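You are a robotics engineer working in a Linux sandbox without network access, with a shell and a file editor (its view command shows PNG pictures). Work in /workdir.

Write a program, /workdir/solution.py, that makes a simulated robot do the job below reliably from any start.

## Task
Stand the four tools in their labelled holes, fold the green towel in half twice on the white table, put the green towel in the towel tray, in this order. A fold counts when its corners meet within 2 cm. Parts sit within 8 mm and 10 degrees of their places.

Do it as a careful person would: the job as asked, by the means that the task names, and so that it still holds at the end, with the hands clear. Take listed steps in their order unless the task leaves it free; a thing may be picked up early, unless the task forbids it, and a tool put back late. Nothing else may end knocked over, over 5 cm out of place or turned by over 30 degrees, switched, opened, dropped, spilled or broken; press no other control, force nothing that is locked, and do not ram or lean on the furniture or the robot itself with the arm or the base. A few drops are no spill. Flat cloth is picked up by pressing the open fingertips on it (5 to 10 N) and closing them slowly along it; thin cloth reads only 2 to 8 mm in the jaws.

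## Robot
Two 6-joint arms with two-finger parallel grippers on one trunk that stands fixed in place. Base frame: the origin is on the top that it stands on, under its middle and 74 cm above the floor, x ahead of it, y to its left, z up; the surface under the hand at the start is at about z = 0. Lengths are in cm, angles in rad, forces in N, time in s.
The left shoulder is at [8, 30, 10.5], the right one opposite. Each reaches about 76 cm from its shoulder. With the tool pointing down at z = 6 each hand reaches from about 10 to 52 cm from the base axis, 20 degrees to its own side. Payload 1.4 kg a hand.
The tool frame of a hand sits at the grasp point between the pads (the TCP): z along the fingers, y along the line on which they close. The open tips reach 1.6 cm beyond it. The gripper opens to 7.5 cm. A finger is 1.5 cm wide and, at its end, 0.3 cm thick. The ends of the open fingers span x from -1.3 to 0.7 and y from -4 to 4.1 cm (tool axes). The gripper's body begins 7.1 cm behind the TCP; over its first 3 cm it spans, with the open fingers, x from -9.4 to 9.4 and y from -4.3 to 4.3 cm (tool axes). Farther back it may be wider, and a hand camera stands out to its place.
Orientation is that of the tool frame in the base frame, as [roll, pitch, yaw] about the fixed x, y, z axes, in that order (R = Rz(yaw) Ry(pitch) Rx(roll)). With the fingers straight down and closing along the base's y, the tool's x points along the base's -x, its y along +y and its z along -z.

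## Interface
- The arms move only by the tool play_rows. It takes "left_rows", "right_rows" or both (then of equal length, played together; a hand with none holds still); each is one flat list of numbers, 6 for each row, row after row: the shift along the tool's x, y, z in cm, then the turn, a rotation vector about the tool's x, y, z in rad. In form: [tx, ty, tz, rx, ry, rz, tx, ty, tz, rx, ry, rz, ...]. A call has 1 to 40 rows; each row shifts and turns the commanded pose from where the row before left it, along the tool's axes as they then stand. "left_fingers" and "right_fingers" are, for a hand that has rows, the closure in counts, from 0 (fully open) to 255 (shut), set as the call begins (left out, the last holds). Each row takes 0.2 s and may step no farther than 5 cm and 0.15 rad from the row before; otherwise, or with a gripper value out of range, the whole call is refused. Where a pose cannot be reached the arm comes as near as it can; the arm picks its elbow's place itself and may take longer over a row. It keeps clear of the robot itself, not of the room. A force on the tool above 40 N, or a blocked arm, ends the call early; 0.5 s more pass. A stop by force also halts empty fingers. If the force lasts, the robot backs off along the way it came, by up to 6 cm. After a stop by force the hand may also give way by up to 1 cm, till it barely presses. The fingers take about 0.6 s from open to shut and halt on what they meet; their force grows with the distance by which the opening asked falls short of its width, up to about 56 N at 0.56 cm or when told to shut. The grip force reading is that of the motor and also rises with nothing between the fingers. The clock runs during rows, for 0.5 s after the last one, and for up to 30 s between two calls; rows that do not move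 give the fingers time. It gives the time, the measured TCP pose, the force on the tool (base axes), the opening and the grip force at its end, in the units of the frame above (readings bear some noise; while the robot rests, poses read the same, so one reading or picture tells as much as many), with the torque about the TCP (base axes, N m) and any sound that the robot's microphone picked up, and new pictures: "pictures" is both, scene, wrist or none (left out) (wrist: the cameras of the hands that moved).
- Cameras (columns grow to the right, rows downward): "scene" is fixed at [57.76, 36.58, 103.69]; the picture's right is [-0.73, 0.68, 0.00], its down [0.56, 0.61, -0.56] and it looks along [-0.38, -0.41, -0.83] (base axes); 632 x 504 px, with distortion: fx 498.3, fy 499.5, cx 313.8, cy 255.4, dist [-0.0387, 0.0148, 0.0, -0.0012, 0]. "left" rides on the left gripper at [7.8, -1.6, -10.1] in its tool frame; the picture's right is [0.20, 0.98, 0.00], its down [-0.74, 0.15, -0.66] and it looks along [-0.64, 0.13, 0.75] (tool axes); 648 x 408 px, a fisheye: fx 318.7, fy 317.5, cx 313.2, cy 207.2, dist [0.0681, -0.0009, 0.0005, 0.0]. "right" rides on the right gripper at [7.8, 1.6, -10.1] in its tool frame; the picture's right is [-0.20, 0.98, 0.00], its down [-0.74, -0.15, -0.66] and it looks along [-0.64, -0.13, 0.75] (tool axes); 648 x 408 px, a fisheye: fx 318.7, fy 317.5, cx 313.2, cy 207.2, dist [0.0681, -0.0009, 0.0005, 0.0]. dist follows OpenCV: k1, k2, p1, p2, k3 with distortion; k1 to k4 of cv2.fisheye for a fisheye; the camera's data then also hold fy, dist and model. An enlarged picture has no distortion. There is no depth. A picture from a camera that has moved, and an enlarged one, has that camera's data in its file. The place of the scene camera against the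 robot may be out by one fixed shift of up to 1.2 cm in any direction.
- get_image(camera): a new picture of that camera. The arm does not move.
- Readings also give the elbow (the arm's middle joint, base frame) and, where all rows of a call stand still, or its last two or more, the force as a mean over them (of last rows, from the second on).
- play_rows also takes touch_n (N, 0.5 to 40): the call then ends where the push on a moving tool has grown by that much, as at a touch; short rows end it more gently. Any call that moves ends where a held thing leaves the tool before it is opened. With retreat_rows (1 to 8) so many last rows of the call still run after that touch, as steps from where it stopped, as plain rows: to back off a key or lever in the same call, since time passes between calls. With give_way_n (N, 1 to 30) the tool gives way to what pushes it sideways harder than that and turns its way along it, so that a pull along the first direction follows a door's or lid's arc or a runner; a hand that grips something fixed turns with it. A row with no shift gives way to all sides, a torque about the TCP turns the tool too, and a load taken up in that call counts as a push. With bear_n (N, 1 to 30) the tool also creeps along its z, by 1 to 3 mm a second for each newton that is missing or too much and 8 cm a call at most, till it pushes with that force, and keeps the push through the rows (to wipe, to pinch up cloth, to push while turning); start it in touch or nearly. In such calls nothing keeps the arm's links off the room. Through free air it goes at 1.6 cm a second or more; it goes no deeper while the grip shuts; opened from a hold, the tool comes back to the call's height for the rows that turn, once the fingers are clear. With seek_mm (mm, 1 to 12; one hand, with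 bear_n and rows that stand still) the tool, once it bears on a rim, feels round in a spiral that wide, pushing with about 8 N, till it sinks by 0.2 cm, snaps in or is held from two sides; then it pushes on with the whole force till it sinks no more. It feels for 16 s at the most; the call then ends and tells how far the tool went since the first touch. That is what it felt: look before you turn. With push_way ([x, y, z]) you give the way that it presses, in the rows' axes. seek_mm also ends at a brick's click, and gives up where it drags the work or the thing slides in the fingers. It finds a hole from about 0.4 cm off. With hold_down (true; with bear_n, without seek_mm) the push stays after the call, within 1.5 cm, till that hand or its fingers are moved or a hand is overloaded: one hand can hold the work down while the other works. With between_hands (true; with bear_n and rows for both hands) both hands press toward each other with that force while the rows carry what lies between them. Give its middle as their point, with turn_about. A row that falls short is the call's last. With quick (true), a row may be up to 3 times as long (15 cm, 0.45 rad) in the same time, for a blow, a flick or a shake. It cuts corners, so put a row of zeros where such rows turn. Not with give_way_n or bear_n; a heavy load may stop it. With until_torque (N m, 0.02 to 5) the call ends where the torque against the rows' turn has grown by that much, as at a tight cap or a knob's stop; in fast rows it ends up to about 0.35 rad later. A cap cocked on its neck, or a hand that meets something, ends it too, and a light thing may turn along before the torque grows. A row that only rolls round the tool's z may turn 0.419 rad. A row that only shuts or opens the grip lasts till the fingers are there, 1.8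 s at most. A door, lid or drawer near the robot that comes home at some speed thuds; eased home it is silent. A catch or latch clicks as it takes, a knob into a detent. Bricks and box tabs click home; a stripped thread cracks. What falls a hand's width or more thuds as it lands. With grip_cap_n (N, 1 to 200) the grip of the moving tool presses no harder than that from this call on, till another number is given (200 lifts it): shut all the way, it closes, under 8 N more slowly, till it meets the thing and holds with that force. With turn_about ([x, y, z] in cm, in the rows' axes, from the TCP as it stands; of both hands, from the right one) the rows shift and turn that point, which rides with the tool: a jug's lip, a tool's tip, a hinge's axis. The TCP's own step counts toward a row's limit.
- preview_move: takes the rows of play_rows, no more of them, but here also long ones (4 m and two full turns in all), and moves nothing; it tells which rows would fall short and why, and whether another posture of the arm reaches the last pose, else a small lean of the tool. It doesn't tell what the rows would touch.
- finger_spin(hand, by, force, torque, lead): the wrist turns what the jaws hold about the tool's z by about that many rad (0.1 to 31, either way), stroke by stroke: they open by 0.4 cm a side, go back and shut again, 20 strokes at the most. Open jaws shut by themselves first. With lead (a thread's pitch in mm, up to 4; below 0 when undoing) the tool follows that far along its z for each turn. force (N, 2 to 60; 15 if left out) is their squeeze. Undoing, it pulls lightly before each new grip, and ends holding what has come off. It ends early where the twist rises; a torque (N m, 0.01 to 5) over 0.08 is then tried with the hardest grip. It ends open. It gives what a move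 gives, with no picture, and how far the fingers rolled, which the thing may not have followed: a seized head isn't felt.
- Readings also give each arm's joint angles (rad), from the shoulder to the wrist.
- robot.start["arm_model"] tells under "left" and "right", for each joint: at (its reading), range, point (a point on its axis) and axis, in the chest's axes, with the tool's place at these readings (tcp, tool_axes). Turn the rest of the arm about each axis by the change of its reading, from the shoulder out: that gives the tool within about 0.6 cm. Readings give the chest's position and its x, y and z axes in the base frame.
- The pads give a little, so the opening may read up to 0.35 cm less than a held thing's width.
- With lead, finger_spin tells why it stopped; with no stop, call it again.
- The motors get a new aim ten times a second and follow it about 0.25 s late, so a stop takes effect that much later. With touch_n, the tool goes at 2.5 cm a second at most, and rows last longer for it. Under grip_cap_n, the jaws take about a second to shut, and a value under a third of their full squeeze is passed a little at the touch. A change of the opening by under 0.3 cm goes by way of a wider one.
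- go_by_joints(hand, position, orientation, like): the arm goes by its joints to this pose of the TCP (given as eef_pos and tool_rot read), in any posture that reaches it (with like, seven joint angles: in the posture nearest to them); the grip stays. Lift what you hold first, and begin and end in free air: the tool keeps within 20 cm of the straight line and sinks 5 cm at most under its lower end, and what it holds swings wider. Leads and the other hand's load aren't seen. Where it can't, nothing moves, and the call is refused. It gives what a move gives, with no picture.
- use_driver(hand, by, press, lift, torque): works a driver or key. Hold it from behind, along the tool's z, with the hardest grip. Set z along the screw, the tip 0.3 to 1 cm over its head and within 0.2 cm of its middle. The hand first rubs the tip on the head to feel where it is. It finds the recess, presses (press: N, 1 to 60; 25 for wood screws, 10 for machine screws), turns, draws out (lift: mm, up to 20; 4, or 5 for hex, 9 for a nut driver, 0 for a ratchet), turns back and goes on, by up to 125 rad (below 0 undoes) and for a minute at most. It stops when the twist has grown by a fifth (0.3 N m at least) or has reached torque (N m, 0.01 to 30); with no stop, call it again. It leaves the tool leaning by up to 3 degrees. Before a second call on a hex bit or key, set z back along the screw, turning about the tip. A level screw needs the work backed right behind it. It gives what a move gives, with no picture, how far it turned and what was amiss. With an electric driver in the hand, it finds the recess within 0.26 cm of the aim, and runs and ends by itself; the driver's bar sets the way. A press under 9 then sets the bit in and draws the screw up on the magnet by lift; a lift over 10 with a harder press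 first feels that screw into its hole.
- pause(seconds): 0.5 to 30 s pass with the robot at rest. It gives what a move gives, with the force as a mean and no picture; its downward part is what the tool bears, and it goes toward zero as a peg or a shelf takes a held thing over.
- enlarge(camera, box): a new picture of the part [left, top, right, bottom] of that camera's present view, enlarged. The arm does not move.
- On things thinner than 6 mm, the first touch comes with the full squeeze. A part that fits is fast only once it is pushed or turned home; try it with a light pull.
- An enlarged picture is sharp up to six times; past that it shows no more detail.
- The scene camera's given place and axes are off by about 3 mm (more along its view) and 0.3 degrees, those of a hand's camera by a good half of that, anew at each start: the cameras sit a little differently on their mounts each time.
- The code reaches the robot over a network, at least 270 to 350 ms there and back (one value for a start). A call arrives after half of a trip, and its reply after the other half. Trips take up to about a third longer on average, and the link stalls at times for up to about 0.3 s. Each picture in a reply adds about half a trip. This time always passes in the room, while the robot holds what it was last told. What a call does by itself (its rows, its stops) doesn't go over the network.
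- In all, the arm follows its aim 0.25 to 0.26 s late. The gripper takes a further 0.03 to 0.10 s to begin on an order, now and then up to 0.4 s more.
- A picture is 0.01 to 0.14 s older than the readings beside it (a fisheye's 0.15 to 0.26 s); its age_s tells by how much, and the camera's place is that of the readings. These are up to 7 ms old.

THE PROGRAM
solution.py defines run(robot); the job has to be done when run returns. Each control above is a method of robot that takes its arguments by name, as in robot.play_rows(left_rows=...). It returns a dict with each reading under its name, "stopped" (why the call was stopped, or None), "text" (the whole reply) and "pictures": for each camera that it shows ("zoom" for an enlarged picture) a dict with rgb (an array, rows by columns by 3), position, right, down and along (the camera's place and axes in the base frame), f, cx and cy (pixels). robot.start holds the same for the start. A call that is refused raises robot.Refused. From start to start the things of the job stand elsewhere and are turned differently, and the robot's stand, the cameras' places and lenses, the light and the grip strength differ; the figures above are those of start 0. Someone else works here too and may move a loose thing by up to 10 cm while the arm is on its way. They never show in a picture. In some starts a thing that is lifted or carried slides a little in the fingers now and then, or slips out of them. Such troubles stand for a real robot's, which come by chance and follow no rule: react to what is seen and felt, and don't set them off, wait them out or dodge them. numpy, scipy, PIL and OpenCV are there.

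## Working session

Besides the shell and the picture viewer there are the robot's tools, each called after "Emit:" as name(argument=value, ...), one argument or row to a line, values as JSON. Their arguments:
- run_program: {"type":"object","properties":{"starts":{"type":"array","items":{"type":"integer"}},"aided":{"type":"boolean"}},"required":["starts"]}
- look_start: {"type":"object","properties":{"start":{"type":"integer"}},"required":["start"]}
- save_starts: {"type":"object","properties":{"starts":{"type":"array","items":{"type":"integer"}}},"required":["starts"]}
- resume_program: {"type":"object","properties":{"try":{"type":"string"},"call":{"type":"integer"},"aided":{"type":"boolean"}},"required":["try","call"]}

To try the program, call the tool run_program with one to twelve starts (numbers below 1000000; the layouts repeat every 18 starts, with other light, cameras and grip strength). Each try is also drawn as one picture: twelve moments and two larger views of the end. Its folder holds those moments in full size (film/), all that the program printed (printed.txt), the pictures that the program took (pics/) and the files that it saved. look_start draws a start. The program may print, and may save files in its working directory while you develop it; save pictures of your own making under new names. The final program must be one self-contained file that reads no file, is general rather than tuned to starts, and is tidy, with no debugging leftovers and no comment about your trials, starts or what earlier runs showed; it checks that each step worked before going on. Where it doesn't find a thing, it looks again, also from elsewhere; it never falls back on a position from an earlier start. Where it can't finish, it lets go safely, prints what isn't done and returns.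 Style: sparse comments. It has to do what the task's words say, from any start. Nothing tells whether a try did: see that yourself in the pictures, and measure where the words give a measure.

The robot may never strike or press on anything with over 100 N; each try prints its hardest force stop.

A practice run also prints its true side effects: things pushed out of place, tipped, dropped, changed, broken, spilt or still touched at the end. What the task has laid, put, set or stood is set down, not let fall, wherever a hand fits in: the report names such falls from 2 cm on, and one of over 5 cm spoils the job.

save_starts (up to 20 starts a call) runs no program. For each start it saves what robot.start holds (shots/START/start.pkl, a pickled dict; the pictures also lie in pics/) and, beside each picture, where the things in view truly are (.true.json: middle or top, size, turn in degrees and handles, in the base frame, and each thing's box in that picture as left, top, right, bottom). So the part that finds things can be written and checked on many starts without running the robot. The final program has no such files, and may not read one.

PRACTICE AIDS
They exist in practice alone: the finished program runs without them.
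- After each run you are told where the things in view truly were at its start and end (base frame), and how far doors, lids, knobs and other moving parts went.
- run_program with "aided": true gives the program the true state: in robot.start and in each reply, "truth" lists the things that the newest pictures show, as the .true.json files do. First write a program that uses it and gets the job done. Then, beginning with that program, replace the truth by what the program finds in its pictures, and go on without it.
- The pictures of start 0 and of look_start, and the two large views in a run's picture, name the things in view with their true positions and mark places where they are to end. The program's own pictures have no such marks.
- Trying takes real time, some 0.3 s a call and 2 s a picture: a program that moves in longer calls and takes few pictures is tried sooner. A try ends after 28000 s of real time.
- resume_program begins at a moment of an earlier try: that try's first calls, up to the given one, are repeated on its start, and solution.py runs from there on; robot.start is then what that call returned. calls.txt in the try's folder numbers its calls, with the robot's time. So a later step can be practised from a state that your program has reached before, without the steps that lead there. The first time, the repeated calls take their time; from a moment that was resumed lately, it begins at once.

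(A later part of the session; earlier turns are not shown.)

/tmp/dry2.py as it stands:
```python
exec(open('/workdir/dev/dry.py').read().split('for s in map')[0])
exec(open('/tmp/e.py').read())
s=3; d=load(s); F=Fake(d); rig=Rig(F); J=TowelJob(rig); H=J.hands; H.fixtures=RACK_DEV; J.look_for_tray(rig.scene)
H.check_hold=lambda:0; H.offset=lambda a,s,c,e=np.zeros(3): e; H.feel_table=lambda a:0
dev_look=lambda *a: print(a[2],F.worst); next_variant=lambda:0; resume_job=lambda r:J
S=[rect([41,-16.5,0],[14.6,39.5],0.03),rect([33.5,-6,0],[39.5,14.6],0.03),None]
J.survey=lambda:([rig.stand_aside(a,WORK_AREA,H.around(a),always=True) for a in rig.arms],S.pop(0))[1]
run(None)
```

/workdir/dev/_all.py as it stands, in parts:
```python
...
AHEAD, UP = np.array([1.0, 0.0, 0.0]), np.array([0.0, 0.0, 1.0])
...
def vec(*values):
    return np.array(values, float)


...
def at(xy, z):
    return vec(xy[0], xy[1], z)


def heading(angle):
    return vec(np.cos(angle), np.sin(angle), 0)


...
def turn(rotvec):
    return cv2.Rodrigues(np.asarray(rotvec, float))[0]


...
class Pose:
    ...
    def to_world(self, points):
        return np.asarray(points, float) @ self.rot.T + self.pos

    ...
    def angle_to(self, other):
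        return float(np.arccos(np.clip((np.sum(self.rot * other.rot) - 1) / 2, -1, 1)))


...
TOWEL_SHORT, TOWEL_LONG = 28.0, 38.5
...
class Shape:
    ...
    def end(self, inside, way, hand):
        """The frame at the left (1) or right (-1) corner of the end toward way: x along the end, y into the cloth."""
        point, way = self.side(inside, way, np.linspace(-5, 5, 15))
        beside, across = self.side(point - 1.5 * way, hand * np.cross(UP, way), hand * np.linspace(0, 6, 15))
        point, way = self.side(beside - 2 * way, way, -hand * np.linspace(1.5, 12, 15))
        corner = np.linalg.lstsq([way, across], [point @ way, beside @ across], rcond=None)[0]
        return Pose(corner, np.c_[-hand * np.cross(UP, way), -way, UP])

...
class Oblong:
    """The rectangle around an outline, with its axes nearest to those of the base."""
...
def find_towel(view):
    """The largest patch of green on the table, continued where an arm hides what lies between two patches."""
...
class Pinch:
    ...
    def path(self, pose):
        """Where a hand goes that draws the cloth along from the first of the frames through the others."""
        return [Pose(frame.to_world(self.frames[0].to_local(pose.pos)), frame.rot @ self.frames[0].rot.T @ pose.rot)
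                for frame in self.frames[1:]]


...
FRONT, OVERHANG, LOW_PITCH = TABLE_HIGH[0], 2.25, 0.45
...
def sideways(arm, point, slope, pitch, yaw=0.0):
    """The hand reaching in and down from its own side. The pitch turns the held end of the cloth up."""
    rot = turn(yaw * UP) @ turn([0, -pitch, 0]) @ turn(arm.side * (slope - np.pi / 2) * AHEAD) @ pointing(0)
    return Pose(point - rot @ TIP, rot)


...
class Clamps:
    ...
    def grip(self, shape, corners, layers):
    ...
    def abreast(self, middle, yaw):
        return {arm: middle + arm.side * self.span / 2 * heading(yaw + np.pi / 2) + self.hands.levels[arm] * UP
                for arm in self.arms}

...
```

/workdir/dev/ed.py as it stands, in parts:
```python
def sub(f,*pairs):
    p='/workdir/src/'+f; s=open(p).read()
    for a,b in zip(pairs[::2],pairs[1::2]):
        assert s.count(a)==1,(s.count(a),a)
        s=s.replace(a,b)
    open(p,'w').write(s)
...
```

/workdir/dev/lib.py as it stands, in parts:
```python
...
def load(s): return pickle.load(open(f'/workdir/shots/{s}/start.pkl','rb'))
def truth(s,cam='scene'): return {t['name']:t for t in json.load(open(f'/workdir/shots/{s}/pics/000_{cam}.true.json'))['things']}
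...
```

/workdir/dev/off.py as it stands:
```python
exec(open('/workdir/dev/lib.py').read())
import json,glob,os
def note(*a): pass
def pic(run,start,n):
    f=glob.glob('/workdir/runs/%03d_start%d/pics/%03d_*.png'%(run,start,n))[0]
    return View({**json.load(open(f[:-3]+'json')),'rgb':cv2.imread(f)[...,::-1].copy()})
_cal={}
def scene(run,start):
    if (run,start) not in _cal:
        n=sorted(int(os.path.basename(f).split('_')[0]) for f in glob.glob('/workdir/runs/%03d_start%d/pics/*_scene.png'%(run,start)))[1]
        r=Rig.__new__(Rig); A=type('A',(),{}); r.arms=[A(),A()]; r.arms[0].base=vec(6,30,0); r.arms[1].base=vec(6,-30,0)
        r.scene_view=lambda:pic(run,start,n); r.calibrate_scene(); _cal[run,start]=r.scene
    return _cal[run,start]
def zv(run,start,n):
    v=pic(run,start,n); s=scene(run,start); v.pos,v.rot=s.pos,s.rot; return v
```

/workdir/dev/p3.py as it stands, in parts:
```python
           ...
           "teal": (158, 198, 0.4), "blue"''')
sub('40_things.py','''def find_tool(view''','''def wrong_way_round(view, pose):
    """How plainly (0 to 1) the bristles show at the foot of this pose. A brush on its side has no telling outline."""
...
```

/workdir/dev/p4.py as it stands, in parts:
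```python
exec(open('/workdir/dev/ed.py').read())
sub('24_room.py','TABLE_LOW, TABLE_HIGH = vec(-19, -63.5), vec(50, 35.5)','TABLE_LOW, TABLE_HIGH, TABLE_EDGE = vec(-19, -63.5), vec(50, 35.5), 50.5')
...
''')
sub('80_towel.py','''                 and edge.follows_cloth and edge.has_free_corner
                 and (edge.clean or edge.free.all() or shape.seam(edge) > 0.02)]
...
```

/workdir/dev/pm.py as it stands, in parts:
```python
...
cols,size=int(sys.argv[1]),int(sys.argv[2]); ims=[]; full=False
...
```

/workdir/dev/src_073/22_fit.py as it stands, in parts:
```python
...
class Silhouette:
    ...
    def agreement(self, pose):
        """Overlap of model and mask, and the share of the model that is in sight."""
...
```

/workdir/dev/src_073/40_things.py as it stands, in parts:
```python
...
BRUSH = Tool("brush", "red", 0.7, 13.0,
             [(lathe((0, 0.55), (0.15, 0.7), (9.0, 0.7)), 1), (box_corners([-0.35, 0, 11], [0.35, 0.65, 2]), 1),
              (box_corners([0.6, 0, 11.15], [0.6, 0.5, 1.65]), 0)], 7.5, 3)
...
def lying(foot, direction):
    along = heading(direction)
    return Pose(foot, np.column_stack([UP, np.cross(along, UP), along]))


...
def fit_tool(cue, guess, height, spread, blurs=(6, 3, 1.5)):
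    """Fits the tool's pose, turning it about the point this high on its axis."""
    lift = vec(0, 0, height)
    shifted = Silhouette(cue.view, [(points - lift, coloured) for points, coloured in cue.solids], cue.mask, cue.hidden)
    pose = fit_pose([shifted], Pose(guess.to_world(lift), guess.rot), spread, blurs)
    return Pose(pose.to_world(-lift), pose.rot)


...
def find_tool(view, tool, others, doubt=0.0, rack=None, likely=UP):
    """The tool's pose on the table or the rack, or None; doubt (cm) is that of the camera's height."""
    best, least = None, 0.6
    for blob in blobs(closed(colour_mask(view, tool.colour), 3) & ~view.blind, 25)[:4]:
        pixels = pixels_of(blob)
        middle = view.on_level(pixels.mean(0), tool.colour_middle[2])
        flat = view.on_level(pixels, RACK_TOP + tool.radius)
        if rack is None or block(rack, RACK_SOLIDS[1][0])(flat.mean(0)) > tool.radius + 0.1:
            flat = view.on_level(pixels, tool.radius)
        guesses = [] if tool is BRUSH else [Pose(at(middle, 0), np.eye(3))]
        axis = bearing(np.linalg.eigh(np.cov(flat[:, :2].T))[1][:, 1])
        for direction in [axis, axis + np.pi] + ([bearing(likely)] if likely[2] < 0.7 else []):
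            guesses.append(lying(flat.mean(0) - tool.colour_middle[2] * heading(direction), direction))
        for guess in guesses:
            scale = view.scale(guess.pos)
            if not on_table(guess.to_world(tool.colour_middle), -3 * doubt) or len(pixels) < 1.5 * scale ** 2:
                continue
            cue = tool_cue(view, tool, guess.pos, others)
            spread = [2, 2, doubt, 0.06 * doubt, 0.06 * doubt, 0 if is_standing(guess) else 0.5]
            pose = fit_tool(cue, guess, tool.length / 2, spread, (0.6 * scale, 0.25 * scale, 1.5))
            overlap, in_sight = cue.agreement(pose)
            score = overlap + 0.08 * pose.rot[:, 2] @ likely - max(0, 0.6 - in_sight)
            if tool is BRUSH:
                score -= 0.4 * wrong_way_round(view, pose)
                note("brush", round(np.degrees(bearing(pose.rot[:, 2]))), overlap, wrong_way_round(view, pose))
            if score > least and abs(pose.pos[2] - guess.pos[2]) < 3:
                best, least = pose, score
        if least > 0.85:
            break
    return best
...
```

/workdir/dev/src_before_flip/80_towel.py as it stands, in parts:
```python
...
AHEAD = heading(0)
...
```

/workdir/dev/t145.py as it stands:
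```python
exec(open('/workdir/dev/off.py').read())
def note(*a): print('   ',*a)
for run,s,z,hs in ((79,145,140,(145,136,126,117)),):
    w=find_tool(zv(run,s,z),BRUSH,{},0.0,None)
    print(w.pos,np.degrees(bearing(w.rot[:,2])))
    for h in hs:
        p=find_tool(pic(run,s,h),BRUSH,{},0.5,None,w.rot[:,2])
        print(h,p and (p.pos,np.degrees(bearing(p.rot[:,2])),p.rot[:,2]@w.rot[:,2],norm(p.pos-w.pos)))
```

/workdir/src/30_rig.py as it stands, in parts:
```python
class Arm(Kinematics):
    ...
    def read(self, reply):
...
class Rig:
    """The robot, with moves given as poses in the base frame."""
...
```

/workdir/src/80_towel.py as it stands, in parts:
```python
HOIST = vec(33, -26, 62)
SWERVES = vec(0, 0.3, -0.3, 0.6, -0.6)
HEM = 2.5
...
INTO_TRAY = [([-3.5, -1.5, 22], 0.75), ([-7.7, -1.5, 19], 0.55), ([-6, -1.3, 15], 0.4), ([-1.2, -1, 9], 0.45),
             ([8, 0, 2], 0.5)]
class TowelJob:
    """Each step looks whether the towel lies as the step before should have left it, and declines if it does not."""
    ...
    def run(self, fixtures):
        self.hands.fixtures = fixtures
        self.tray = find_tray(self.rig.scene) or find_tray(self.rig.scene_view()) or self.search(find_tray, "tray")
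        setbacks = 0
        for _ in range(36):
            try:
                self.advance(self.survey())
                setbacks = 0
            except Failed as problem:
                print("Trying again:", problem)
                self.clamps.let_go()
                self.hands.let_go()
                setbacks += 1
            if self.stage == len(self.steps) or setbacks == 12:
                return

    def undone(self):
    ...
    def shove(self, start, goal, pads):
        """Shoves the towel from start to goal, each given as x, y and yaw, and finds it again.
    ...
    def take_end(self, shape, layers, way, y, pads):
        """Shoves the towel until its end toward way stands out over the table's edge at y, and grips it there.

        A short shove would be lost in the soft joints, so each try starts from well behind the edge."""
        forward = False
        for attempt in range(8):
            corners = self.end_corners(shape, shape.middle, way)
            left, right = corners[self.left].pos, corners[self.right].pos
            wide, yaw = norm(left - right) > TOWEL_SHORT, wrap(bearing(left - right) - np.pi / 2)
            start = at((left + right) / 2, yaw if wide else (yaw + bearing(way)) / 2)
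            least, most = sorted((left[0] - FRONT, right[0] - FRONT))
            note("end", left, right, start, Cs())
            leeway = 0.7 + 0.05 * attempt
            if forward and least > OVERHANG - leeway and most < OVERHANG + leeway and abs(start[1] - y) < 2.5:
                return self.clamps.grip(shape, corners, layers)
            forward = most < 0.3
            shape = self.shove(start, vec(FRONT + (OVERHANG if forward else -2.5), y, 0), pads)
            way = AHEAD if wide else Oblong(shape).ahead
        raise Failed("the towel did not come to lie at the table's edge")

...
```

```bash
cd /workdir && cp -r src dev/src_079 && cat > dev/p80.py <<'E'
exec(open('/workdir/dev/ed.py').read())
sub('40_things.py','''        guesses = [] if tool is BRUSH else [Pose(at(middle, 0), np.eye(3))]
''','''        guesses = [] if tool is BRUSH else [(Pose(at(middle, 0), np.eye(3)), np.eye(3))]
''','''            guesses.append(lying(flat.mean(0) - tool.colour_middle[2] * heading(direction), direction))
        for guess in guesses:
''','''            guess = lying(flat.mean(0) - tool.colour_middle[2] * heading(direction), direction)
            guesses += [(guess, turn(roll * UP)) for roll in ((0, 1.57, -1.57) if tool is BRUSH else (0,))]
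        for guess, roll in guesses:
''','''            pose = fit_tool(cue, guess, tool.length / 2, spread, (0.6 * scale, 0.25 * scale, 1.5))
            overlap, in_sight = cue.agreement(pose)
''','''            cue.solids = [(points @ roll.T, coloured) for points, coloured in tool.solids]
            pose = fit_tool(cue, guess, tool.length / 2, spread, (0.6 * scale, 0.25 * scale, 1.5))
            overlap, in_sight = cue.agreement(pose)
''')
E
python3 dev/p80.py; sed -n '/^class Silhouette/,/^class Landmarks/p' src/22_fit.py; cat dev/lib.py | head -20; sed -i 's/(79,145,140,(145,136,126,117)),/(79,145,140,(145,117)),(79,147,85,(88,95,98)),(79,147,93,(98,))/' dev/t145.py; time python3 dev/t145.py; for f in runs/07[0139]_start1*/calls.txt; do echo -n "$(echo $f | cut -d/ -f2 | cut -c10-):$(tail -1 $f | cut -d' ' -f2) "; done; echo; grep -h "gripped" runs/06*/printed.txt | grep array | awk '{print $0}' | cut -c1-60 | tail -60 | sed 's/\[array.*//' | tr '\n' ' '; sed -n '/^class Rig/,/def scene_view/p' src/30_rig.py | head -60
```

```text
class Silhouette:
    """Compares convex solids, each coloured (1) or not (0), with a colour mask."""

    def __init__(self, view, solids, mask, hidden):
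        self.view, self.solids, self.mask, self.hidden = view, solids, mask, hidden

    def drawn(self, pose, pixels, blur):
        shade = np.zeros(len(pixels))
        eye = pose.to_local(self.view.pos)
        for points, coloured in sorted(self.solids, key=lambda solid: -norm(solid[0].mean(0) - eye)):
            cover = 0.5 - 0.5 * np.tanh(0.85 * beyond_hull(self.view.project(pose.to_world(points)), pixels) / blur)
            shade += cover * (coloured - shade)
        return shade

    def surroundings(self, pose, margin):
        corners = self.view.project(pose.to_world(np.vstack([points for points, _ in self.solids])))
        low, high = np.clip([corners.min(0) - margin, corners.max(0) + margin], 0, self.view.size - 1)
        return low + np.random.default_rng(0).random((9000, 2)) * (high - low)

    def errors_near(self, pose, blur):
        pixels = self.surroundings(pose, 3 * blur + 3)
        known = sample(cv2.GaussianBlur((~self.hidden).astype(np.float32), (0, 0), blur), pixels)
        seen = sample(cv2.GaussianBlur((self.mask & ~self.hidden).astype(np.float32), (0, 0), blur), pixels)
        seen, drawn = seen / np.maximum(known, 0.1), self.drawn(pose, pixels, blur)
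        telling = np.flatnonzero((known > 0.8) & (abs(seen + drawn - 1) < 0.94))[:900]
        weight = 30 / np.sqrt(len(telling) + 50)
        return lambda p: weight * (self.drawn(p, pixels[telling], blur) - seen[telling])

    def agreement(self, pose):
        """Overlap of model and mask, and the share of the model that is in sight."""
        pixels = self.surroundings(pose, 3)
        column, row = np.round(pixels).astype(int).T
        drawn, seen, known = self.drawn(pose, pixels, 1.0) > 0.5, self.mask[row, column], ~self.hidden[row, column]
        both = (drawn & seen & known).sum()
        return both / (((drawn | seen) & known).sum() + 1), both / (drawn.sum() + 1)


class Landmarks:
import glob,pickle,json,os,sys
_src=''.join(open(f).read() for f in sorted(glob.glob('/workdir/src/*.py')))
exec(compile(_src,'/workdir/dev/_all.py','exec'))
open('/workdir/dev/_all.py','w').write(_src)
np.set_printoptions(precision=2,suppress=True,linewidth=200)
def load(s): return pickle.load(open(f'/workdir/shots/{s}/start.pkl','rb'))
def truth(s,cam='scene'): return {t['name']:t for t in json.load(open(f'/workdir/shots/{s}/pics/000_{cam}.true.json'))['things']}
def pic(path):
    d=json.load(open(path[:-4]+'.json')); d['rgb']=cv2.imread(path)[:,:,::-1].copy(); return d
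def save(name,rgb): cv2.imwrite('/workdir/v/'+name+'.png',rgb[:,:,::-1] if rgb.ndim==3 else rgb)
def tile(ims,cols):
    ims=[i if i.ndim==3 else np.dstack([i]*3) for i in ims]
    h=max(i.shape[0] for i in ims); w=max(i.shape[1] for i in ims)
    ims=[cv2.copyMakeBorder(i,0,h-i.shape[0],0,w-i.shape[1],0) for i in ims]
    while len(ims)%cols: ims.append(np.zeros_like(ims[0]))
    return np.vstack([np.hstack(ims[i:i+cols]) for i in range(0,len(ims),cols)])
def poly(im,px,col=(255,0,0),closed=True,th=1):
    cv2.polylines(im,[np.round(np.clip(px,-3000,3000)*16).astype(np.int32)],closed,col,th,cv2.LINE_AA,4)
def note(*a): print(*a)
def rundir(k): return glob.glob('/workdir/runs/%03d_*'%k)[0] if isinstance(k,int) else '/workdir/runs/%03d_start%d'%k
    scene shift [-0.49 -0.13  1.06] [True, True]
    brush 170 0.7736665064872658 0.0
    brush 167 0.7959009393680615 0.0
    brush 171 0.8957088538837589 0.0
    brush -10 0.77491601343785 0.6225402828810958
    brush -13 0.6915156507413509 0.9374401542063153
    brush -10 0.6870714985308521 0.9393210678508157
[ 38.94 -40.19   0.7 ] 170.69983078587413
    brush 173 0.8340788938592923 0.0
    brush 171 0.7996197718631178 0.0
    brush 173 0.9571150097465887 0.0
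    brush -9 0.7940950920245399 0.9168447567202492
    brush -10 0.8328804347826086 0.9223054763159182
    brush -7 0.7976143141153081 0.922785375656484
    brush 173 0.8332655551037007 0.0
    brush 171 0.7993920972644377 0.0
    brush 173 0.9571150097465887 0.0
145 (array([ 39.2 , -40.77,   1.02]), np.float64(172.73705683989579), np.float64(0.9991111849622215), 0.7128558164640062)
    brush 173 0.8279702970297029 0.0
    brush 171 0.8005422153369481 0.0
    brush 173 0.9601965601965602 0.0
    brush -8 0.8 0.9108015729362818
    brush -10 0.8341329677861549 0.9190594937215886
    brush -8 0.8020040080160321 0.9181497575656165
    brush 173 0.8287953795379538 0.0
    brush 171 0.7991486068111455 0.0
    brush 173 0.9601965601965602 0.0
117 (array([ 39.16, -40.77,   1.01]), np.float64(172.7030356313046), np.float64(0.9990374278623871), 0.7018362871239341)
    scene shift [ 0.27 -0.07 -0.01] [True, True]
    brush 172 0.9154852780806979 0.0
    brush 164 0.6268601190476191 0.0
    brush 170 0.8099824868651488 0.0
    brush -10 0.7709163346613546 0.0
    brush -14 0.8150334513970877 0.9466878132159601
    brush -9 0.7867021276595745 0.0
[ 34.23 -56.38   0.7 ] 172.44951673191503
    brush 169 0.8494170984455959 0.0
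    brush 169 0.630685089234312 0.0
    brush 168 0.6021412037037037 0.0
    brush -11 0.903378042722305 0.5271671581596669
    brush -12 0.8454226079768548 0.5258576044832857
    brush -11 0.8393970893970893 0.5480850914385754
    brush 169 0.8473804100227791 0.0
    brush 169 0.6356498982262285 0.0
    brush 168 0.6622807017543859 0.0
88 (array([ 43.57, -57.46,   0.87]), np.float64(168.9454792896749), np.float64(0.9980863599901355), 9.397225644112003)
    brush 170 0.9248407643312102 0.0
    brush 160 0.6000784929356358 0.0
    brush 168 0.7390862944162436 0.0
    brush -15 0.777111444277861 0.7369125109343182
    brush -16 0.7482105263157894 0.9419549652077486
    brush -14 0.7767489711934157 0.6954491173737318
    brush 170 0.9254302103250478 0.0
    brush 160 0.6000786472670074 0.0
    brush 168 0.7376966007102993 0.0
95 (array([ 42.68, -57.44,   1.12]), np.float64(169.8854677490657), np.float64(0.998813267022088), 8.519890122537152)
    brush 170 0.9037703995498031 0.0
    brush 163 0.5608145294441387 0.0
    brush 169 0.6903619712167466 0.0
    brush -11 0.9016821345707656 0.7150346693625717
    brush -12 0.8536467167433971 0.7363355352357311
    brush -11 0.8609077598828697 0.7187780270079324
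    brush 170 0.9037703995498031 0.0
    brush 171 0.4927585045469855 0.0
    brush 169 0.6894781864841745 0.0
98 (array([ 43.75, -56.95,   1.08]), np.float64(169.7554480159776), np.float64(0.9986859591410684), 9.542939418927649)
    brush 173 0.9125070106561974 0.0
    brush 166 0.6302021403091558 0.0
    brush 171 0.8152025489303596 0.0
    brush -9 0.7576687116564417 0.0
    brush -13 0.820211038961039 0.9461501378706098
    brush -9 0.7881263616557734 0.0
[ 43.27 -55.72   0.7 ] 173.1927168615465
    brush 170 0.9037703995498031 0.0
    brush 163 0.5608145294441387 0.0
    brush 169 0.6903619712167466 0.0
    brush -11 0.9016821345707656 0.7150346693625717
    brush -12 0.8536467167433971 0.7363355352357311
    brush -11 0.8609077598828697 0.7187780270079324
    brush 170 0.9037703995498031 0.0
    brush 172 0.4893324156916724 0.0
    brush 169 0.6899059024807528 0.0
98 (array([ 43.75, -56.95,   1.08]), np.float64(169.7554480159776), np.float64(0.9979923981304718), 1.3759437110661208)
101:821.6 102:945.5 103:885.3 104:899.1 105:947.3 106:995.3 107:1323.5 108:863.0 109:2839.5 110:1745.5 111:898.2 112:748.8 113:1238.6 114:917.5 115:826.8 116:1214.6 117:3854.9 118:844.2 119:871.7 120:904.7 121:929.1 122:1260.2 123:356.9 124:922.5 125:969.1 126:870.5 127:1190.3 128:2999.0 129:1949.7 130:1229.6 131:1031.3 132:1676.8 133:1405.8 134:2591.2 135:817.0 136:901.4 137:1150.8 138:926.2 139:900.5 140:800.5 141:794.3 142:949.5 143:960.4 144:973.1 145:255.1 146:3939.1 147:954.7 148:2230.8 
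class Rig:
    """The robot, with moves given as poses in the base frame."""

    def __init__(self, robot):
        self.robot = robot
        self.left, self.right = Arm("left", robot.start), Arm("right", robot.start)
        self.arms = (self.left, self.right)
        self.scene = View(robot.start["pictures"]["scene"])

    def call(self, control, **arguments):
        try:
            reply = getattr(self.robot, control)(**arguments)
        except self.robot.Refused as refusal:
            raise Failed(refusal) from refusal
        for arm in self.arms:
            arm.read(reply)
        return reply

    def move(self, paths, step=3.0, swing=0.13, jaws=None, rest=0, **options):
        """Plays one list of poses for each moving arm, at most step cm and swing rad a row."""
        poses = {arm: [arm.pose] for arm in paths}
        for goals in zip(*paths.values()):
            legs = [(poses[arm], poses[arm][-1], goal) for arm, goal in zip(paths, goals)]
            count = int(max(max(norm(b.pos - a.pos) / step, a.angle_to(b) / swing) for _, a, b in legs)) + 1
            for track, a, b in legs:
                track.extend(a.toward(b, (i + 1) / count) for i in range(count))
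        rows = {arm: [[*a.to_local(b.pos), *rotvec(a.rot.T @ b.rot)] for a, b in zip(track, track[1:])]
                + [[0.0] * 6] * rest for arm, track in poses.items()}
        for first in range(0, len(next(iter(rows.values()))), 40):
            for arm in paths:
                options[arm.name + "_rows"] = np.round(rows[arm][first:first + 40], 5).ravel().tolist()
                if jaws is not None:
                    opening = jaws[arm] if isinstance(jaws, dict) else jaws
                    options[arm.name + "_fingers"] = int(round(255 * (1 - opening / FULL_OPENING)))
            reply = self.call("play_rows", **options)
            if reply["stopped"]:
                break
        return reply

    def go(self, arm, *poses, **options):
        return self.move({arm: poses}, **options)

    def lift(self, arms, height, **options):
        paths = {arm: [arm.eased(arm.pose.raised(part * height)) or arm.pose for part in (0.5, 1)] for arm in arms}
        self.move(paths, **options)

    def settle(self, goals, within=0.08, tries=3):
        """Takes up the lag of the soft joints."""
        for _ in range(tries):
            if max(norm(arm.pose.pos - goal.pos) for arm, goal in goals.items()) > within:
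                self.move({arm: [goal] for arm, goal in goals.items()})

    def travel(self, space, goal, **options):
        for _ in range(2):
            reply = self.go(space.arm, *space.route(goal), **options)
            if reply["stopped"]:
                raise Failed(reply["stopped"].split(";")[0])
            if norm(space.arm.pose.pos - goal.pos) < 1.5:
                return
        raise Failed(f"the {space.arm.name} hand did not arrive")
real	0m10.130s
user	0m10.105s
sys	0m0.104s
```

```bash
cd /workdir && cat > dev/t148.py <<'E'
exec(open('/workdir/dev/off.py').read())
from multiprocessing import Pool
def job(s):
    run=79; out=[]
    zs=sorted(int(os.path.basename(g).split('_')[0]) for g in glob.glob('runs/%03d_start%d/pics/*_zoom.png'%(run,s)))
    for n in zs:
        sh=find_towel(zv(run,s,n))
        if sh is None or sh.area<150: continue
        o=Oblong(sh)
        if o.fill<0.8 or sh.area>1000: continue
        try: l,r=(sh.end(sh.middle,o.ahead,h).pos for h in (1,-1))
        except Exception: continue
        if max(l[0],r[0])>FRONT-4.2: out.append('%d[%.0f|%.1f] %.1f/%.1f'%(n,o.size[1],o.size[0],l[0]-FRONT,r[0]-FRONT))
    return '%d: '%s+'  '.join(out)
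with Pool(8) as p: print('\n'.join(p.map(job,[146,148]+list(range(137,145))+[147],1)))
E
time python3 dev/t148.py; ls runs/079_start148/pics/*.png | tail -14 | xargs -n1 basename | tr '\n' ' '; python3 dev/pm.py 3 533 full 79_148 r-1 l-1 947 79_137 r-1 l-1 z-2 crop 79_143 z-1 79_137 z-1 79_142 z-1
```

```text
146: 579[39|19.0] 1.8/1.2  595[40|19.3] -2.1/-1.0  611[39|19.3] 1.8/1.5  769[41|18.6] 1.7/1.4  785[41|19.1] -1.5/-0.7  799[40|19.1] 2.0/0.9  815[40|19.3] -2.1/-0.7  829[40|19.4] 1.9/1.0  845[40|19.5] -2.1/-0.9  861[40|19.4] 1.9/0.8  877[40|19.9] -2.4/-0.7  879[40|19.9] -2.4/-0.7  1170[37|25.5] -13.8/0.4  1523[40|17.8] -4.2/-12.9
148: 195[40|19.5] -10.5/-3.5  359[40|15.8] -3.7/-4.2  378[15|39.4] -1.6/-0.8  394[15|40.5] 1.7/1.8  421[18|30.1] -1.5/-2.2  425[18|30.2] -1.2/-1.7  430[18|30.5] -1.0/-1.2  434[18|30.4] -1.1/-1.5  442[18|28.0] -1.1/-1.4  717[39|19.8] 1.7/1.2  732[39|19.5] -2.3/-2.4  748[38|19.9] 2.2/2.5  808[15|39.5] -1.8/-1.4  823[15|39.9] 1.7/1.8  849[15|26.8] -3.5/-4.1  861[16|20.4] -2.8/-3.2  877[16|20.3] 2.0/1.0  895[15|20.4] -2.3/-2.3  914[16|20.3] 3.2/0.3  932[16|20.2] -2.5/-2.5  947[16|20.3] 1.7/1.7
137: 202[41|19.6] -9.6/-4.0  219[41|19.8] 1.5/2.5  236[41|19.6] -2.3/-2.8  253[41|20.0] 2.0/2.5  293[40|15.4] -2.8/-3.1  312[16|38.7] -4.8/-1.1  330[15|40.3] 1.5/3.0  348[17|36.8] -2.0/-2.5  366[16|39.7] 1.3/1.6  384[17|36.7] -1.8/-2.3  401[16|39.6] 1.5/1.5  428[16|28.5] -3.1/-3.0  432[16|29.2] -2.6/-2.0  437[16|29.1] -2.8/-2.2  449[16|20.8] -2.2/-0.9  466[16|21.1] 3.3/3.3  484[16|20.9] -2.4/-2.5  501[16|21.0] 3.4/0.2  518[16|20.8] -2.5/-2.5  535[16|20.9] 2.5/2.5
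138: 183[40|19.3] -6.4/-3.7  198[40|19.4] 1.2/2.1  216[40|19.5] -1.7/-2.2  233[40|19.4] 1.6/2.0  291[15|39.8] -0.8/-1.8  312[15|39.7] 2.2/1.2  328[15|38.9] -2.0/-2.5  345[15|39.8] 1.6/1.4  385[15|19.9] -1.9/-2.6  405[15|19.7] 2.5/2.6
139: 200[40|19.1] -8.9/-4.1  215[40|19.0] 2.3/2.0  255[40|14.7] -6.5/-4.1  276[15|39.6] -0.9/-1.2  294[15|39.7] 1.9/0.7  313[15|39.1] -2.1/-2.1  333[15|39.4] 1.7/1.7  373[16|19.6] -1.9/-2.1  392[16|19.7] 2.2/1.7
140: 192[39|20.6] -5.9/-3.4  209[39|20.5] 2.0/2.3  268[15|39.8] -3.0/-0.8  286[15|40.2] 1.6/2.5  314[16|30.6] -2.2/-2.3  327[15|19.8] -1.4/-2.2  343[15|19.8] 1.6/1.7
141: 193[40|20.9] -5.5/-2.6  210[39|21.0] 1.9/2.3  269[15|40.2] -1.4/-1.8  286[15|40.2] 1.9/1.6  314[16|30.9] -1.8/-2.5  327[15|20.3] -1.7/-1.1  343[15|20.3] 1.9/1.9
142: 197[39|19.7] 1.2/2.4  214[40|19.5] -2.3/-2.2  229[39|19.6] 1.8/1.9  269[40|15.4] -3.6/-4.9  288[15|39.5] -2.2/-1.2  307[15|40.3] 1.5/2.1  334[15|27.1] -2.1/-3.1  347[15|20.8] -1.3/-2.5  364[15|20.7] 2.4/0.1  380[15|20.6] -2.1/-2.1  396[15|20.7] 2.1/0.8  415[15|20.6] -1.9/-2.2  430[15|20.6] 1.5/1.6
143: 234[40|17.4] 2.1/2.2  274[40|14.9] -4.2/-3.0  291[15|39.1] -2.6/-1.2  308[15|39.5] 1.8/2.2  357[16|20.3] 0.0/-2.4  375[16|20.2] 3.2/0.3  392[16|20.3] -2.1/-2.5  412[16|20.2] 2.6/1.8
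144: 202[40|19.9] -11.5/-3.1  217[39|19.8] 2.1/1.8  257[40|14.8] -3.8/-5.4  276[16|38.8] -4.3/-1.2  293[15|40.0] 1.5/2.7  313[15|37.0] -2.1/-2.1  330[15|39.7] 0.5/0.7  348[15|37.0] -2.1/-2.2  366[15|40.0] 1.5/1.7  398[16|25.2] -4.4/-3.7  410[15|20.4] -4.4/-3.0  426[15|20.4] 1.7/2.0
147: 192[41|19.4] -12.3/-3.7  207[41|18.8] 1.4/1.9  225[40|19.2] -2.3/-1.9  244[40|18.8] 1.8/1.9  303[15|39.7] -2.0/-1.5  319[15|40.2] 1.7/2.0  359[16|20.2] -3.1/-2.8  376[16|20.2] 1.3/1.6  394[16|20.0] -2.2/-2.3  415[16|20.1] 2.2/2.5
877_zoom.png 894_scene.png 895_zoom.png 913_scene.png 914_zoom.png 931_scene.png 932_zoom.png 946_scene.png 947_zoom.png 951_left.png 960_right.png 971_scene.png 982_scene.png 983_zoom.png real	0m34.120s
user	1m3.188s
sys	0m3.181s
```

View /workdir/v/m.png

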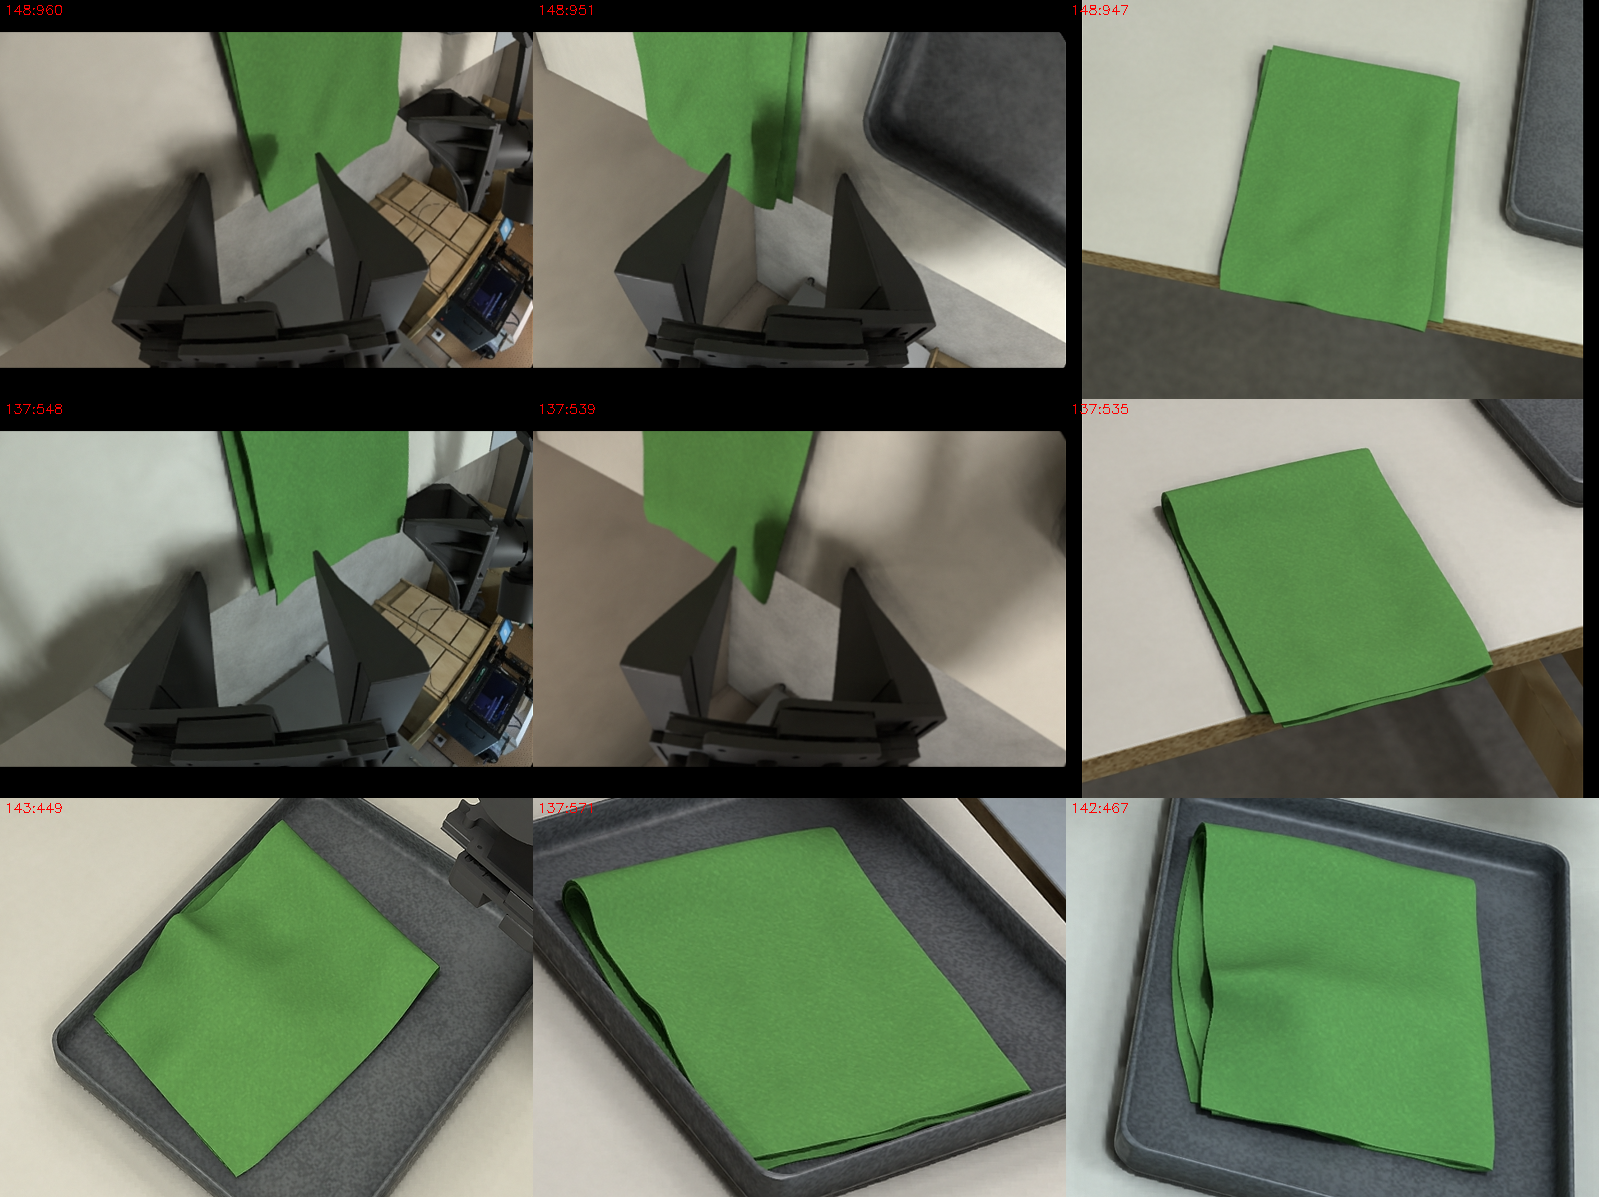

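```bash
cd /workdir && cat > dev/p81.py <<'E'
exec(open('/workdir/dev/ed.py').read())
sub('80_towel.py','''        A short shove would be lost in the soft joints, so each try starts from well behind the edge."""
        forward = False
''','''        A short shove would be lost in the soft joints, so each try starts from well behind the edge and aims
        farther by some of what the last one fell short."""
        forward, aims = False, np.full(2, OVERHANG + (0.3 if layers < 4 else 0.1))
''','''            least, most = sorted((left[0] - FRONT, right[0] - FRONT))
''','''            overhangs = vec(left[0], right[0]) - FRONT
''','''            leeway = 0.7 + 0.05 * attempt
            if forward and least > OVERHANG - leeway and most < OVERHANG + leeway and abs(start[1] - y) < 2.5:
                return self.clamps.grip(shape, corners, layers)
            forward = most < 0.3
            shape = self.shove(start, vec(FRONT + (OVERHANG if forward else -2.5), y, 0), pads)
''','''            if forward:
                shortfalls = OVERHANG - overhangs
                if abs(shortfalls).max() < 0.66 + 0.04 * attempt and abs(start[1] - y) < 2.5:
                    return self.clamps.grip(shape, corners, layers)
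                aims = np.clip(aims + (0.6 * shortfalls if wide else 0.35 * shortfalls.mean()), 1.5, 3.7)
            forward = overhangs.max() < 0.3
            goal = [aims.mean(), y, (aims[1] - aims[0]) / TOWEL_LONG] if forward else [-2.5, y, 0]
            shape = self.shove(start, FRONT * AHEAD + goal, pads)
''','''        for _ in range(36):
            try:''','''        while self.stage < len(self.steps) and setbacks < 12 and self.rig.clock < PATIENCE_S:
            try:''','''            if self.stage == len(self.steps) or setbacks == 12:
                return
''','','HOIST = vec(33, -26, 62)\n','PATIENCE_S = 2000\nHOIST = vec(33, -26, 62)\n')
sub('30_rig.py','''        self.robot = robot
''','''        self.robot, self.clock = robot, 0.0
''','''            arm.read(reply)
        return reply
''','''            arm.read(reply)
        self.clock = reply.get("clock", self.clock)
        return reply
''')
E
python3 dev/p81.py; cat > dev/t_tray.py <<'E'
exec(open('/workdir/dev/off.py').read())
R=type('R',(),{})(); ss=sorted(int(os.path.basename(d)) for d in glob.glob('shots/*'))[:18]; R.start=load(ss[0]); print(repr(R.start.get('clock')))
rig=Rig(R); job=TowelJob(rig); c=job.clamps
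for arm in rig.arms: arm.opening=0.3
for s in ss:
    t=truth(s)['tray']; yaw=np.radians([v for k,v in t.items() if 'turn' in k][0]-90); tray=Pose(at(t['top'],0),turn(yaw*UP)); line='%s %3.0f '%(t['top'][:2],np.degrees(yaw))
    for span,dy in ((9.5,0),(9.5,1.0),(8.5,1.6)):
        c.span=span
        for p,pitch in INTO_TRAY:
            pts=c.abreast(tray.to_world(np.add(p,[0,dy,0])),yaw)
            try:
                c.pose(rig.left,pts[rig.left],pitch,yaw); q=c.pose(rig.right,pts[rig.right],pitch,yaw)
                line+=' %.2f'%min(np.arange(0.7,1.5,0.04),key=lambda sl:sideways(rig.right,pts[rig.right],sl,pitch,yaw).angle_to(q))
            except Failed as e: line+=' '+str(e)[11:15].upper()
        line+=' |'
    print(line)
E
python3 dev/t_tray.py; grep -n "clock" dev/*.py | head -5; grep -n "TRAY_HALF" src/55_tray.py | head -1
```

```text
0.0
dev/_all.py:545:        self.robot, self.clock = robot, 0.0
dev/_all.py:557:        self.clock = reply.get("clock", self.clock)
dev/_all.py:1910:        while self.stage < len(self.steps) and setbacks < 12 and self.rig.clock < PATIENCE_S:
dev/e11.py:10:        print(name, '%.1f' % ROBOT.clock, end=' ')
dev/e8.py:13:                print('%s j%.0f %+.1f %-7s t%.1f lean %+.2f pitch %+.2f' % (arm.name, jaws, np.degrees(lean), name, ROBOT.clock, e @ heading(yaw), e @ heading(yaw + np.pi / 2)), tip_of(arm) - point, arm.force, 'tq %.2f' % tq)
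2:TRAY_HALF, TRAY_HEIGHT, TRAY_FLOOR = vec(13.0, 10.7), 2.5, 0.4
Traceback (most recent call last):
  File "/workdir/dev/t_tray.py", line 6, in <module>
    t=truth(s)['tray']; yaw=np.radians([v for k,v in t.items() if 'turn' in k][0]-90); tray=Pose(at(t['top'],0),turn(yaw*UP)); line='%s %3.0f '%(t['top'][:2],np.degrees(yaw))
                                       ~~~~~~~~~~~~~~~~~~~~~~~~~~~~~~~~~~~~~~~^^^
IndexError: list index out of range
```

```bash
cd /workdir && python3 - <<'E'
s=open('dev/t_tray.py').read()
a=s.index('for s in ss:'); b=s.index('    for span')
s=s[:a]+'''for x,y,d in [(27.2,22,96),(29.1,18.9,104),(27.1,22.9,88),(32.7,19.7,108),(26.6,19.6,85),(33.5,18.3,79),(27.1,19.1,98),(28.4,19.9,96),(28.8,22.7,92),(31,21.3,87),(28.2,20.7,83),(30,16.4,87),(34,23,105),(33,23,80)]:
    yaw=np.radians(d-90); tray=Pose(vec(x,y,0),turn(yaw*UP)); line='%4.1f %4.1f %3d '%(x,y,d)
'''+s[b:]
open('dev/t_tray.py','w').write(s)
E
python3 dev/t_tray.py; cat dev/dry2.py; sed -n 1,40p dev/dry.py
```

```text
0.0
27.2 22.0  96  0.70 0.70 0.70 0.70 0.70 | 0.70 0.70 0.70 0.70 0.70 | 0.70 0.70 0.70 0.70 0.70 |
29.1 18.9 104  0.70 0.70 0.70 0.70 0.70 | 0.70 0.70 0.70 0.70 0.70 | 0.70 0.70 0.70 0.70 0.70 |
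27.1 22.9  88  0.70 0.70 0.70 0.70 0.70 | 0.70 0.70 0.70 0.70 0.70 | 0.70 0.70 0.70 0.70 0.70 |
32.7 19.7 108  0.70 0.70 0.70 0.70 0.70 | 0.70 0.70 0.70 0.70 0.70 | 0.70 0.70 0.70 0.70 0.70 |
26.6 19.6  85  0.70 0.70 0.70 0.70 0.70 | 0.70 0.70 0.70 0.70 0.70 | 0.70 0.70 0.70 0.70 0.70 |
33.5 18.3  79  0.70 0.70 0.70 0.70 0.70 | 0.70 0.70 0.70 0.70 0.70 | 0.70 0.70 0.70 0.70 0.70 |
27.1 19.1  98  0.70 0.70 0.70 0.70 0.70 | 0.70 0.70 0.70 0.70 0.70 | 0.70 0.70 0.70 0.70 0.70 |
28.4 19.9  96  0.70 0.70 0.70 0.70 0.70 | 0.70 0.70 0.70 0.70 0.70 | 0.70 0.70 0.70 0.70 0.70 |
28.8 22.7  92  0.70 0.70 0.70 0.70 0.70 | 0.70 0.70 0.70 0.70 0.70 | 0.70 0.70 0.70 0.70 0.70 |
31.0 21.3  87  0.70 0.70 0.70 0.70 0.70 | 0.70 0.70 0.70 0.70 0.70 | 0.70 0.70 0.70 0.70 0.70 |
28.2 20.7  83  0.70 0.70 0.70 0.70 0.70 | 0.70 0.70 0.70 0.70 0.70 | 0.70 0.70 0.70 0.70 0.70 |
30.0 16.4  87  0.70 0.70 0.70 0.70 0.70 | 0.70 0.70 0.70 0.70 0.70 | 0.70 0.70 0.70 0.70 0.70 |
34.0 23.0 105  0.70 0.70 0.70 0.70 0.70 | 0.70 0.70 0.70 0.70 0.70 | 0.70 0.70 0.70 0.70 0.70 |
33.0 23.0  80  0.70 0.70 0.70 0.70 0.70 | 0.70 0.70 0.70 0.70 0.70 | 0.70 0.70 0.70 0.70 0.70 |
exec(open('/workdir/dev/dry.py').read().split('for s in map')[0])
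dev_look=lambda *a: 0; show=lambda s:0
def where():
    f=sys._getframe(); n=[]
    while f: n.append(f.f_code.co_name); f=f.f_back
    return '<'.join([x for x in n[4:] if x not in('go','travel','<module>','attempt')][:2])
def setup(s):
    global F,rig,J,H
    d=load(s); F=Fake(d); rig=Rig(F); J=TowelJob(rig); H=J.hands; H.fixtures=RACK_DEV
    t=truth(s)["tray"]; J.tray=Pose(at(t["top"],0),turn(UP*wrap(np.radians(t["yaw"]-90),np.pi))); J.look_for_tray(rig.scene)
    H.check_hold=lambda:0; H.offset=lambda a,s,c,e=np.zeros(3): e
    def feel(arm,way): rig.go(arm,arm.pose.moved(way*(1.4 if way[2] else tip_of(arm)[0]-51)))
    J.clamps.feel=feel
    rim=J.tray.to_world(QUADRANTS*at(TRAY_HALF,0)+2.3*UP); walls_=[rod(a,b,0.2) for a,b in zip(rim,np.roll(rim,1,0))]; play=F.play_rows
    def pr(**k):
        n=len(k.get('left_rows',k.get('right_rows')))
        for i in range(0,n,6):
            r=play(**{a:(b[i:i+6] if a.endswith('_rows') else b) for a,b in k.items()})
            for a in F.arms.values():
                if a.name+'_rows' in k and a.pose.pos[2]<14 and a.pose.pos[1]>-10:
                    c,rr=hand_balls(a,a.opening); v=min((w(a.pose.to_world(c))-rr).min() for w in walls_); F.rim,F.rimat=min((F.rim,F.rimat),(v,where()))
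            (c1,r1),(c2,r2)=(all_balls(a,a.pose) for a in F.arms.values()); F.gap,F.gapat=min((F.gap,F.gapat),((cdist(c1,c2)-r1[:,None]-r2).min(),where()))
        return r
    F.play_rows=pr; F.rim=F.gap=99; F.rimat=F.gapat=''
def attempt(name,f,shapes):
    aside=lambda:[rig.stand_aside(a,WORK_AREA,H.around(a),always=True) for a in rig.arms]
    J.survey=lambda:(aside(),shapes.pop(0))[1]; J.close_up=lambda s:shapes.pop(0)
    aside(); F.worst=9; F.rows=0; F.rim=F.gap=99
    try: r=f(shapes.pop(0)); aside()
    except Failed as e:
        import traceback; tb=traceback.extract_tb(e.__traceback__); r=(e,[t.name for t in tb][2:])
        t=e.__traceback__
        while t.tb_next: t=t.tb_next
        r=r+tuple(t.tb_frame.f_locals.get(k) for k in ('point','pitch','yaw')); H.holding=set()
    print(name,r,round(F.worst,2),F.rows,'rim %.1f %s gap %.1f %s'%(F.rim,F.rimat,F.gap,F.gapat),end=' | ')
for s in map(int,sys.argv[1:]):
    setup(s); print(s,end=' ')
    for e in (43,49.5): attempt('once',J.fold_once,[rect([36,-19,0],[19,39],0.05),rect([43.8,-18.5,0],[19,39]),rect([38,-18.5,0],[19,39]),rect([42.8,-18.5,0],[19,39]),rect([e-10,-18.5,0],[20,39])])
    for e in (35.5,42): attempt('twice',J.fold_twice,[rect([e,-17-3*(s%2),0],[14.6,39.5],0.07*(-1)**(s//2)),rect([29.2,-5,0],[39.5,14.6],-.05),rect([33.7,-7,0],[39.5,14.6],.05),rect([27.7,-7,0],[39.5,14.6],.05),rect([32.5,-6,0],[39.5,14.6]),rect([34,-6,0],[26,14.6])])
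    attempt('back',lambda s:J.pull_back(s) is not s,[rect([44,-17,0],[16,41],0.2),None])
    attempt('back',lambda s:J.pull_back(s) is not s,[rect([32.5,-6,0],[39.5,14.6]),None])
    for L,y,sh in ((28,-18.5,rect([42.8,-18.5,0],[19,39])),(38.5,-6,rect([32.5,-6,0],[39.5,14.6]))):
        attempt('letgo',lambda s:(J.clamps.grip(s,J.end_corners(s,s.middle),2),J.clamps.carry(([55,y,L],1.5,0)),J.clamps.let_go(),J.clamps.middle())[-1],[sh])
    attempt('put',J.put_away,[rect([38,-6,0],[20,15],0.05),rect([42.3,-6,0],[20,15])]); print()
exec(open('/workdir/dev/lib.py').read())
exec(open('/workdir/dev/log.py').read().replace("_note = note","_note = lambda *a: None"))
def rect(c,size,ang=0):
    l=Pose(c,turn(UP*ang)).to_local(TABLE.points()); return Shape(rig.scene,(abs(l[:,:2])<np.array(size)/2).all(1).reshape(TABLE.xy.shape[:2]))
EMPTY=-1
def note(*a): pass
for s in map(int,sys.argv[1:]):
    d=load(s); F=Fake(d); rig=Rig(F); J=TowelJob(rig); H=J.hands; H.fixtures=RACK_DEV; t=truth(s)["tray"]; J.tray=Pose(at(t["top"],0),turn(UP*wrap(np.radians(t["yaw"]-90),np.pi))); J.look_for_tray(rig.scene)
    H.check_hold=lambda:0; H.level_fingers=lambda a:0; H.offset=lambda *a: np.zeros(3)
    L,R=rig.arms
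    def aside():
        for a in rig.arms: rig.stand_aside(a,WORK_AREA,H.around(a),always=True)
    class V: pass
    def hv(a):
        v=V(); v.pos=a.pose.to_world([7.8,-1.6,-10.1]); return v
    rig.hand_view=hv
    lowest_ray=lambda v,p:(T+(p-HOIST)-v.pos)/norm((T-v.pos)[:2])
    def attempt(name,f):
        aside(); F.worst=9; F.rows=0
        try: r=f()
        except Failed as e: r=e; H.let_go()
        print(s,name,r,round(F.worst,2),F.rows,end=' | ')
    def crown(k):
        al,w,e=heading(-1.27),heading(0.2),vec(16,1,0); a=e-1.5*al; b=e+46*al; c=a+k*al+23*heading(.3)
        m=np.zeros(TABLE.xy.shape[:2],np.uint8); cv2.fillConvexPoly(m,TABLE.cells(np.array([a,b,c]))[:,::-1].astype(np.int32),1); return Shape(rig.scene,m>0)
    for off in ([(-8,-3,-45),(7,3,-46),(-3,7,-47),(0,-3,-28)] if s==int(sys.argv[1]) else []):
        T=HOIST+off; J.close_up=lambda sp: crown(16.3 if off[0]<0 else 31.7); attempt('diag',lambda:J.unravel(rect([27,-10,0],[12,20])))
    J.tries=[1]*6
    attempt('smooth',lambda:J.smooth(rect([30,-17,0],[22,39],0.3)))
```

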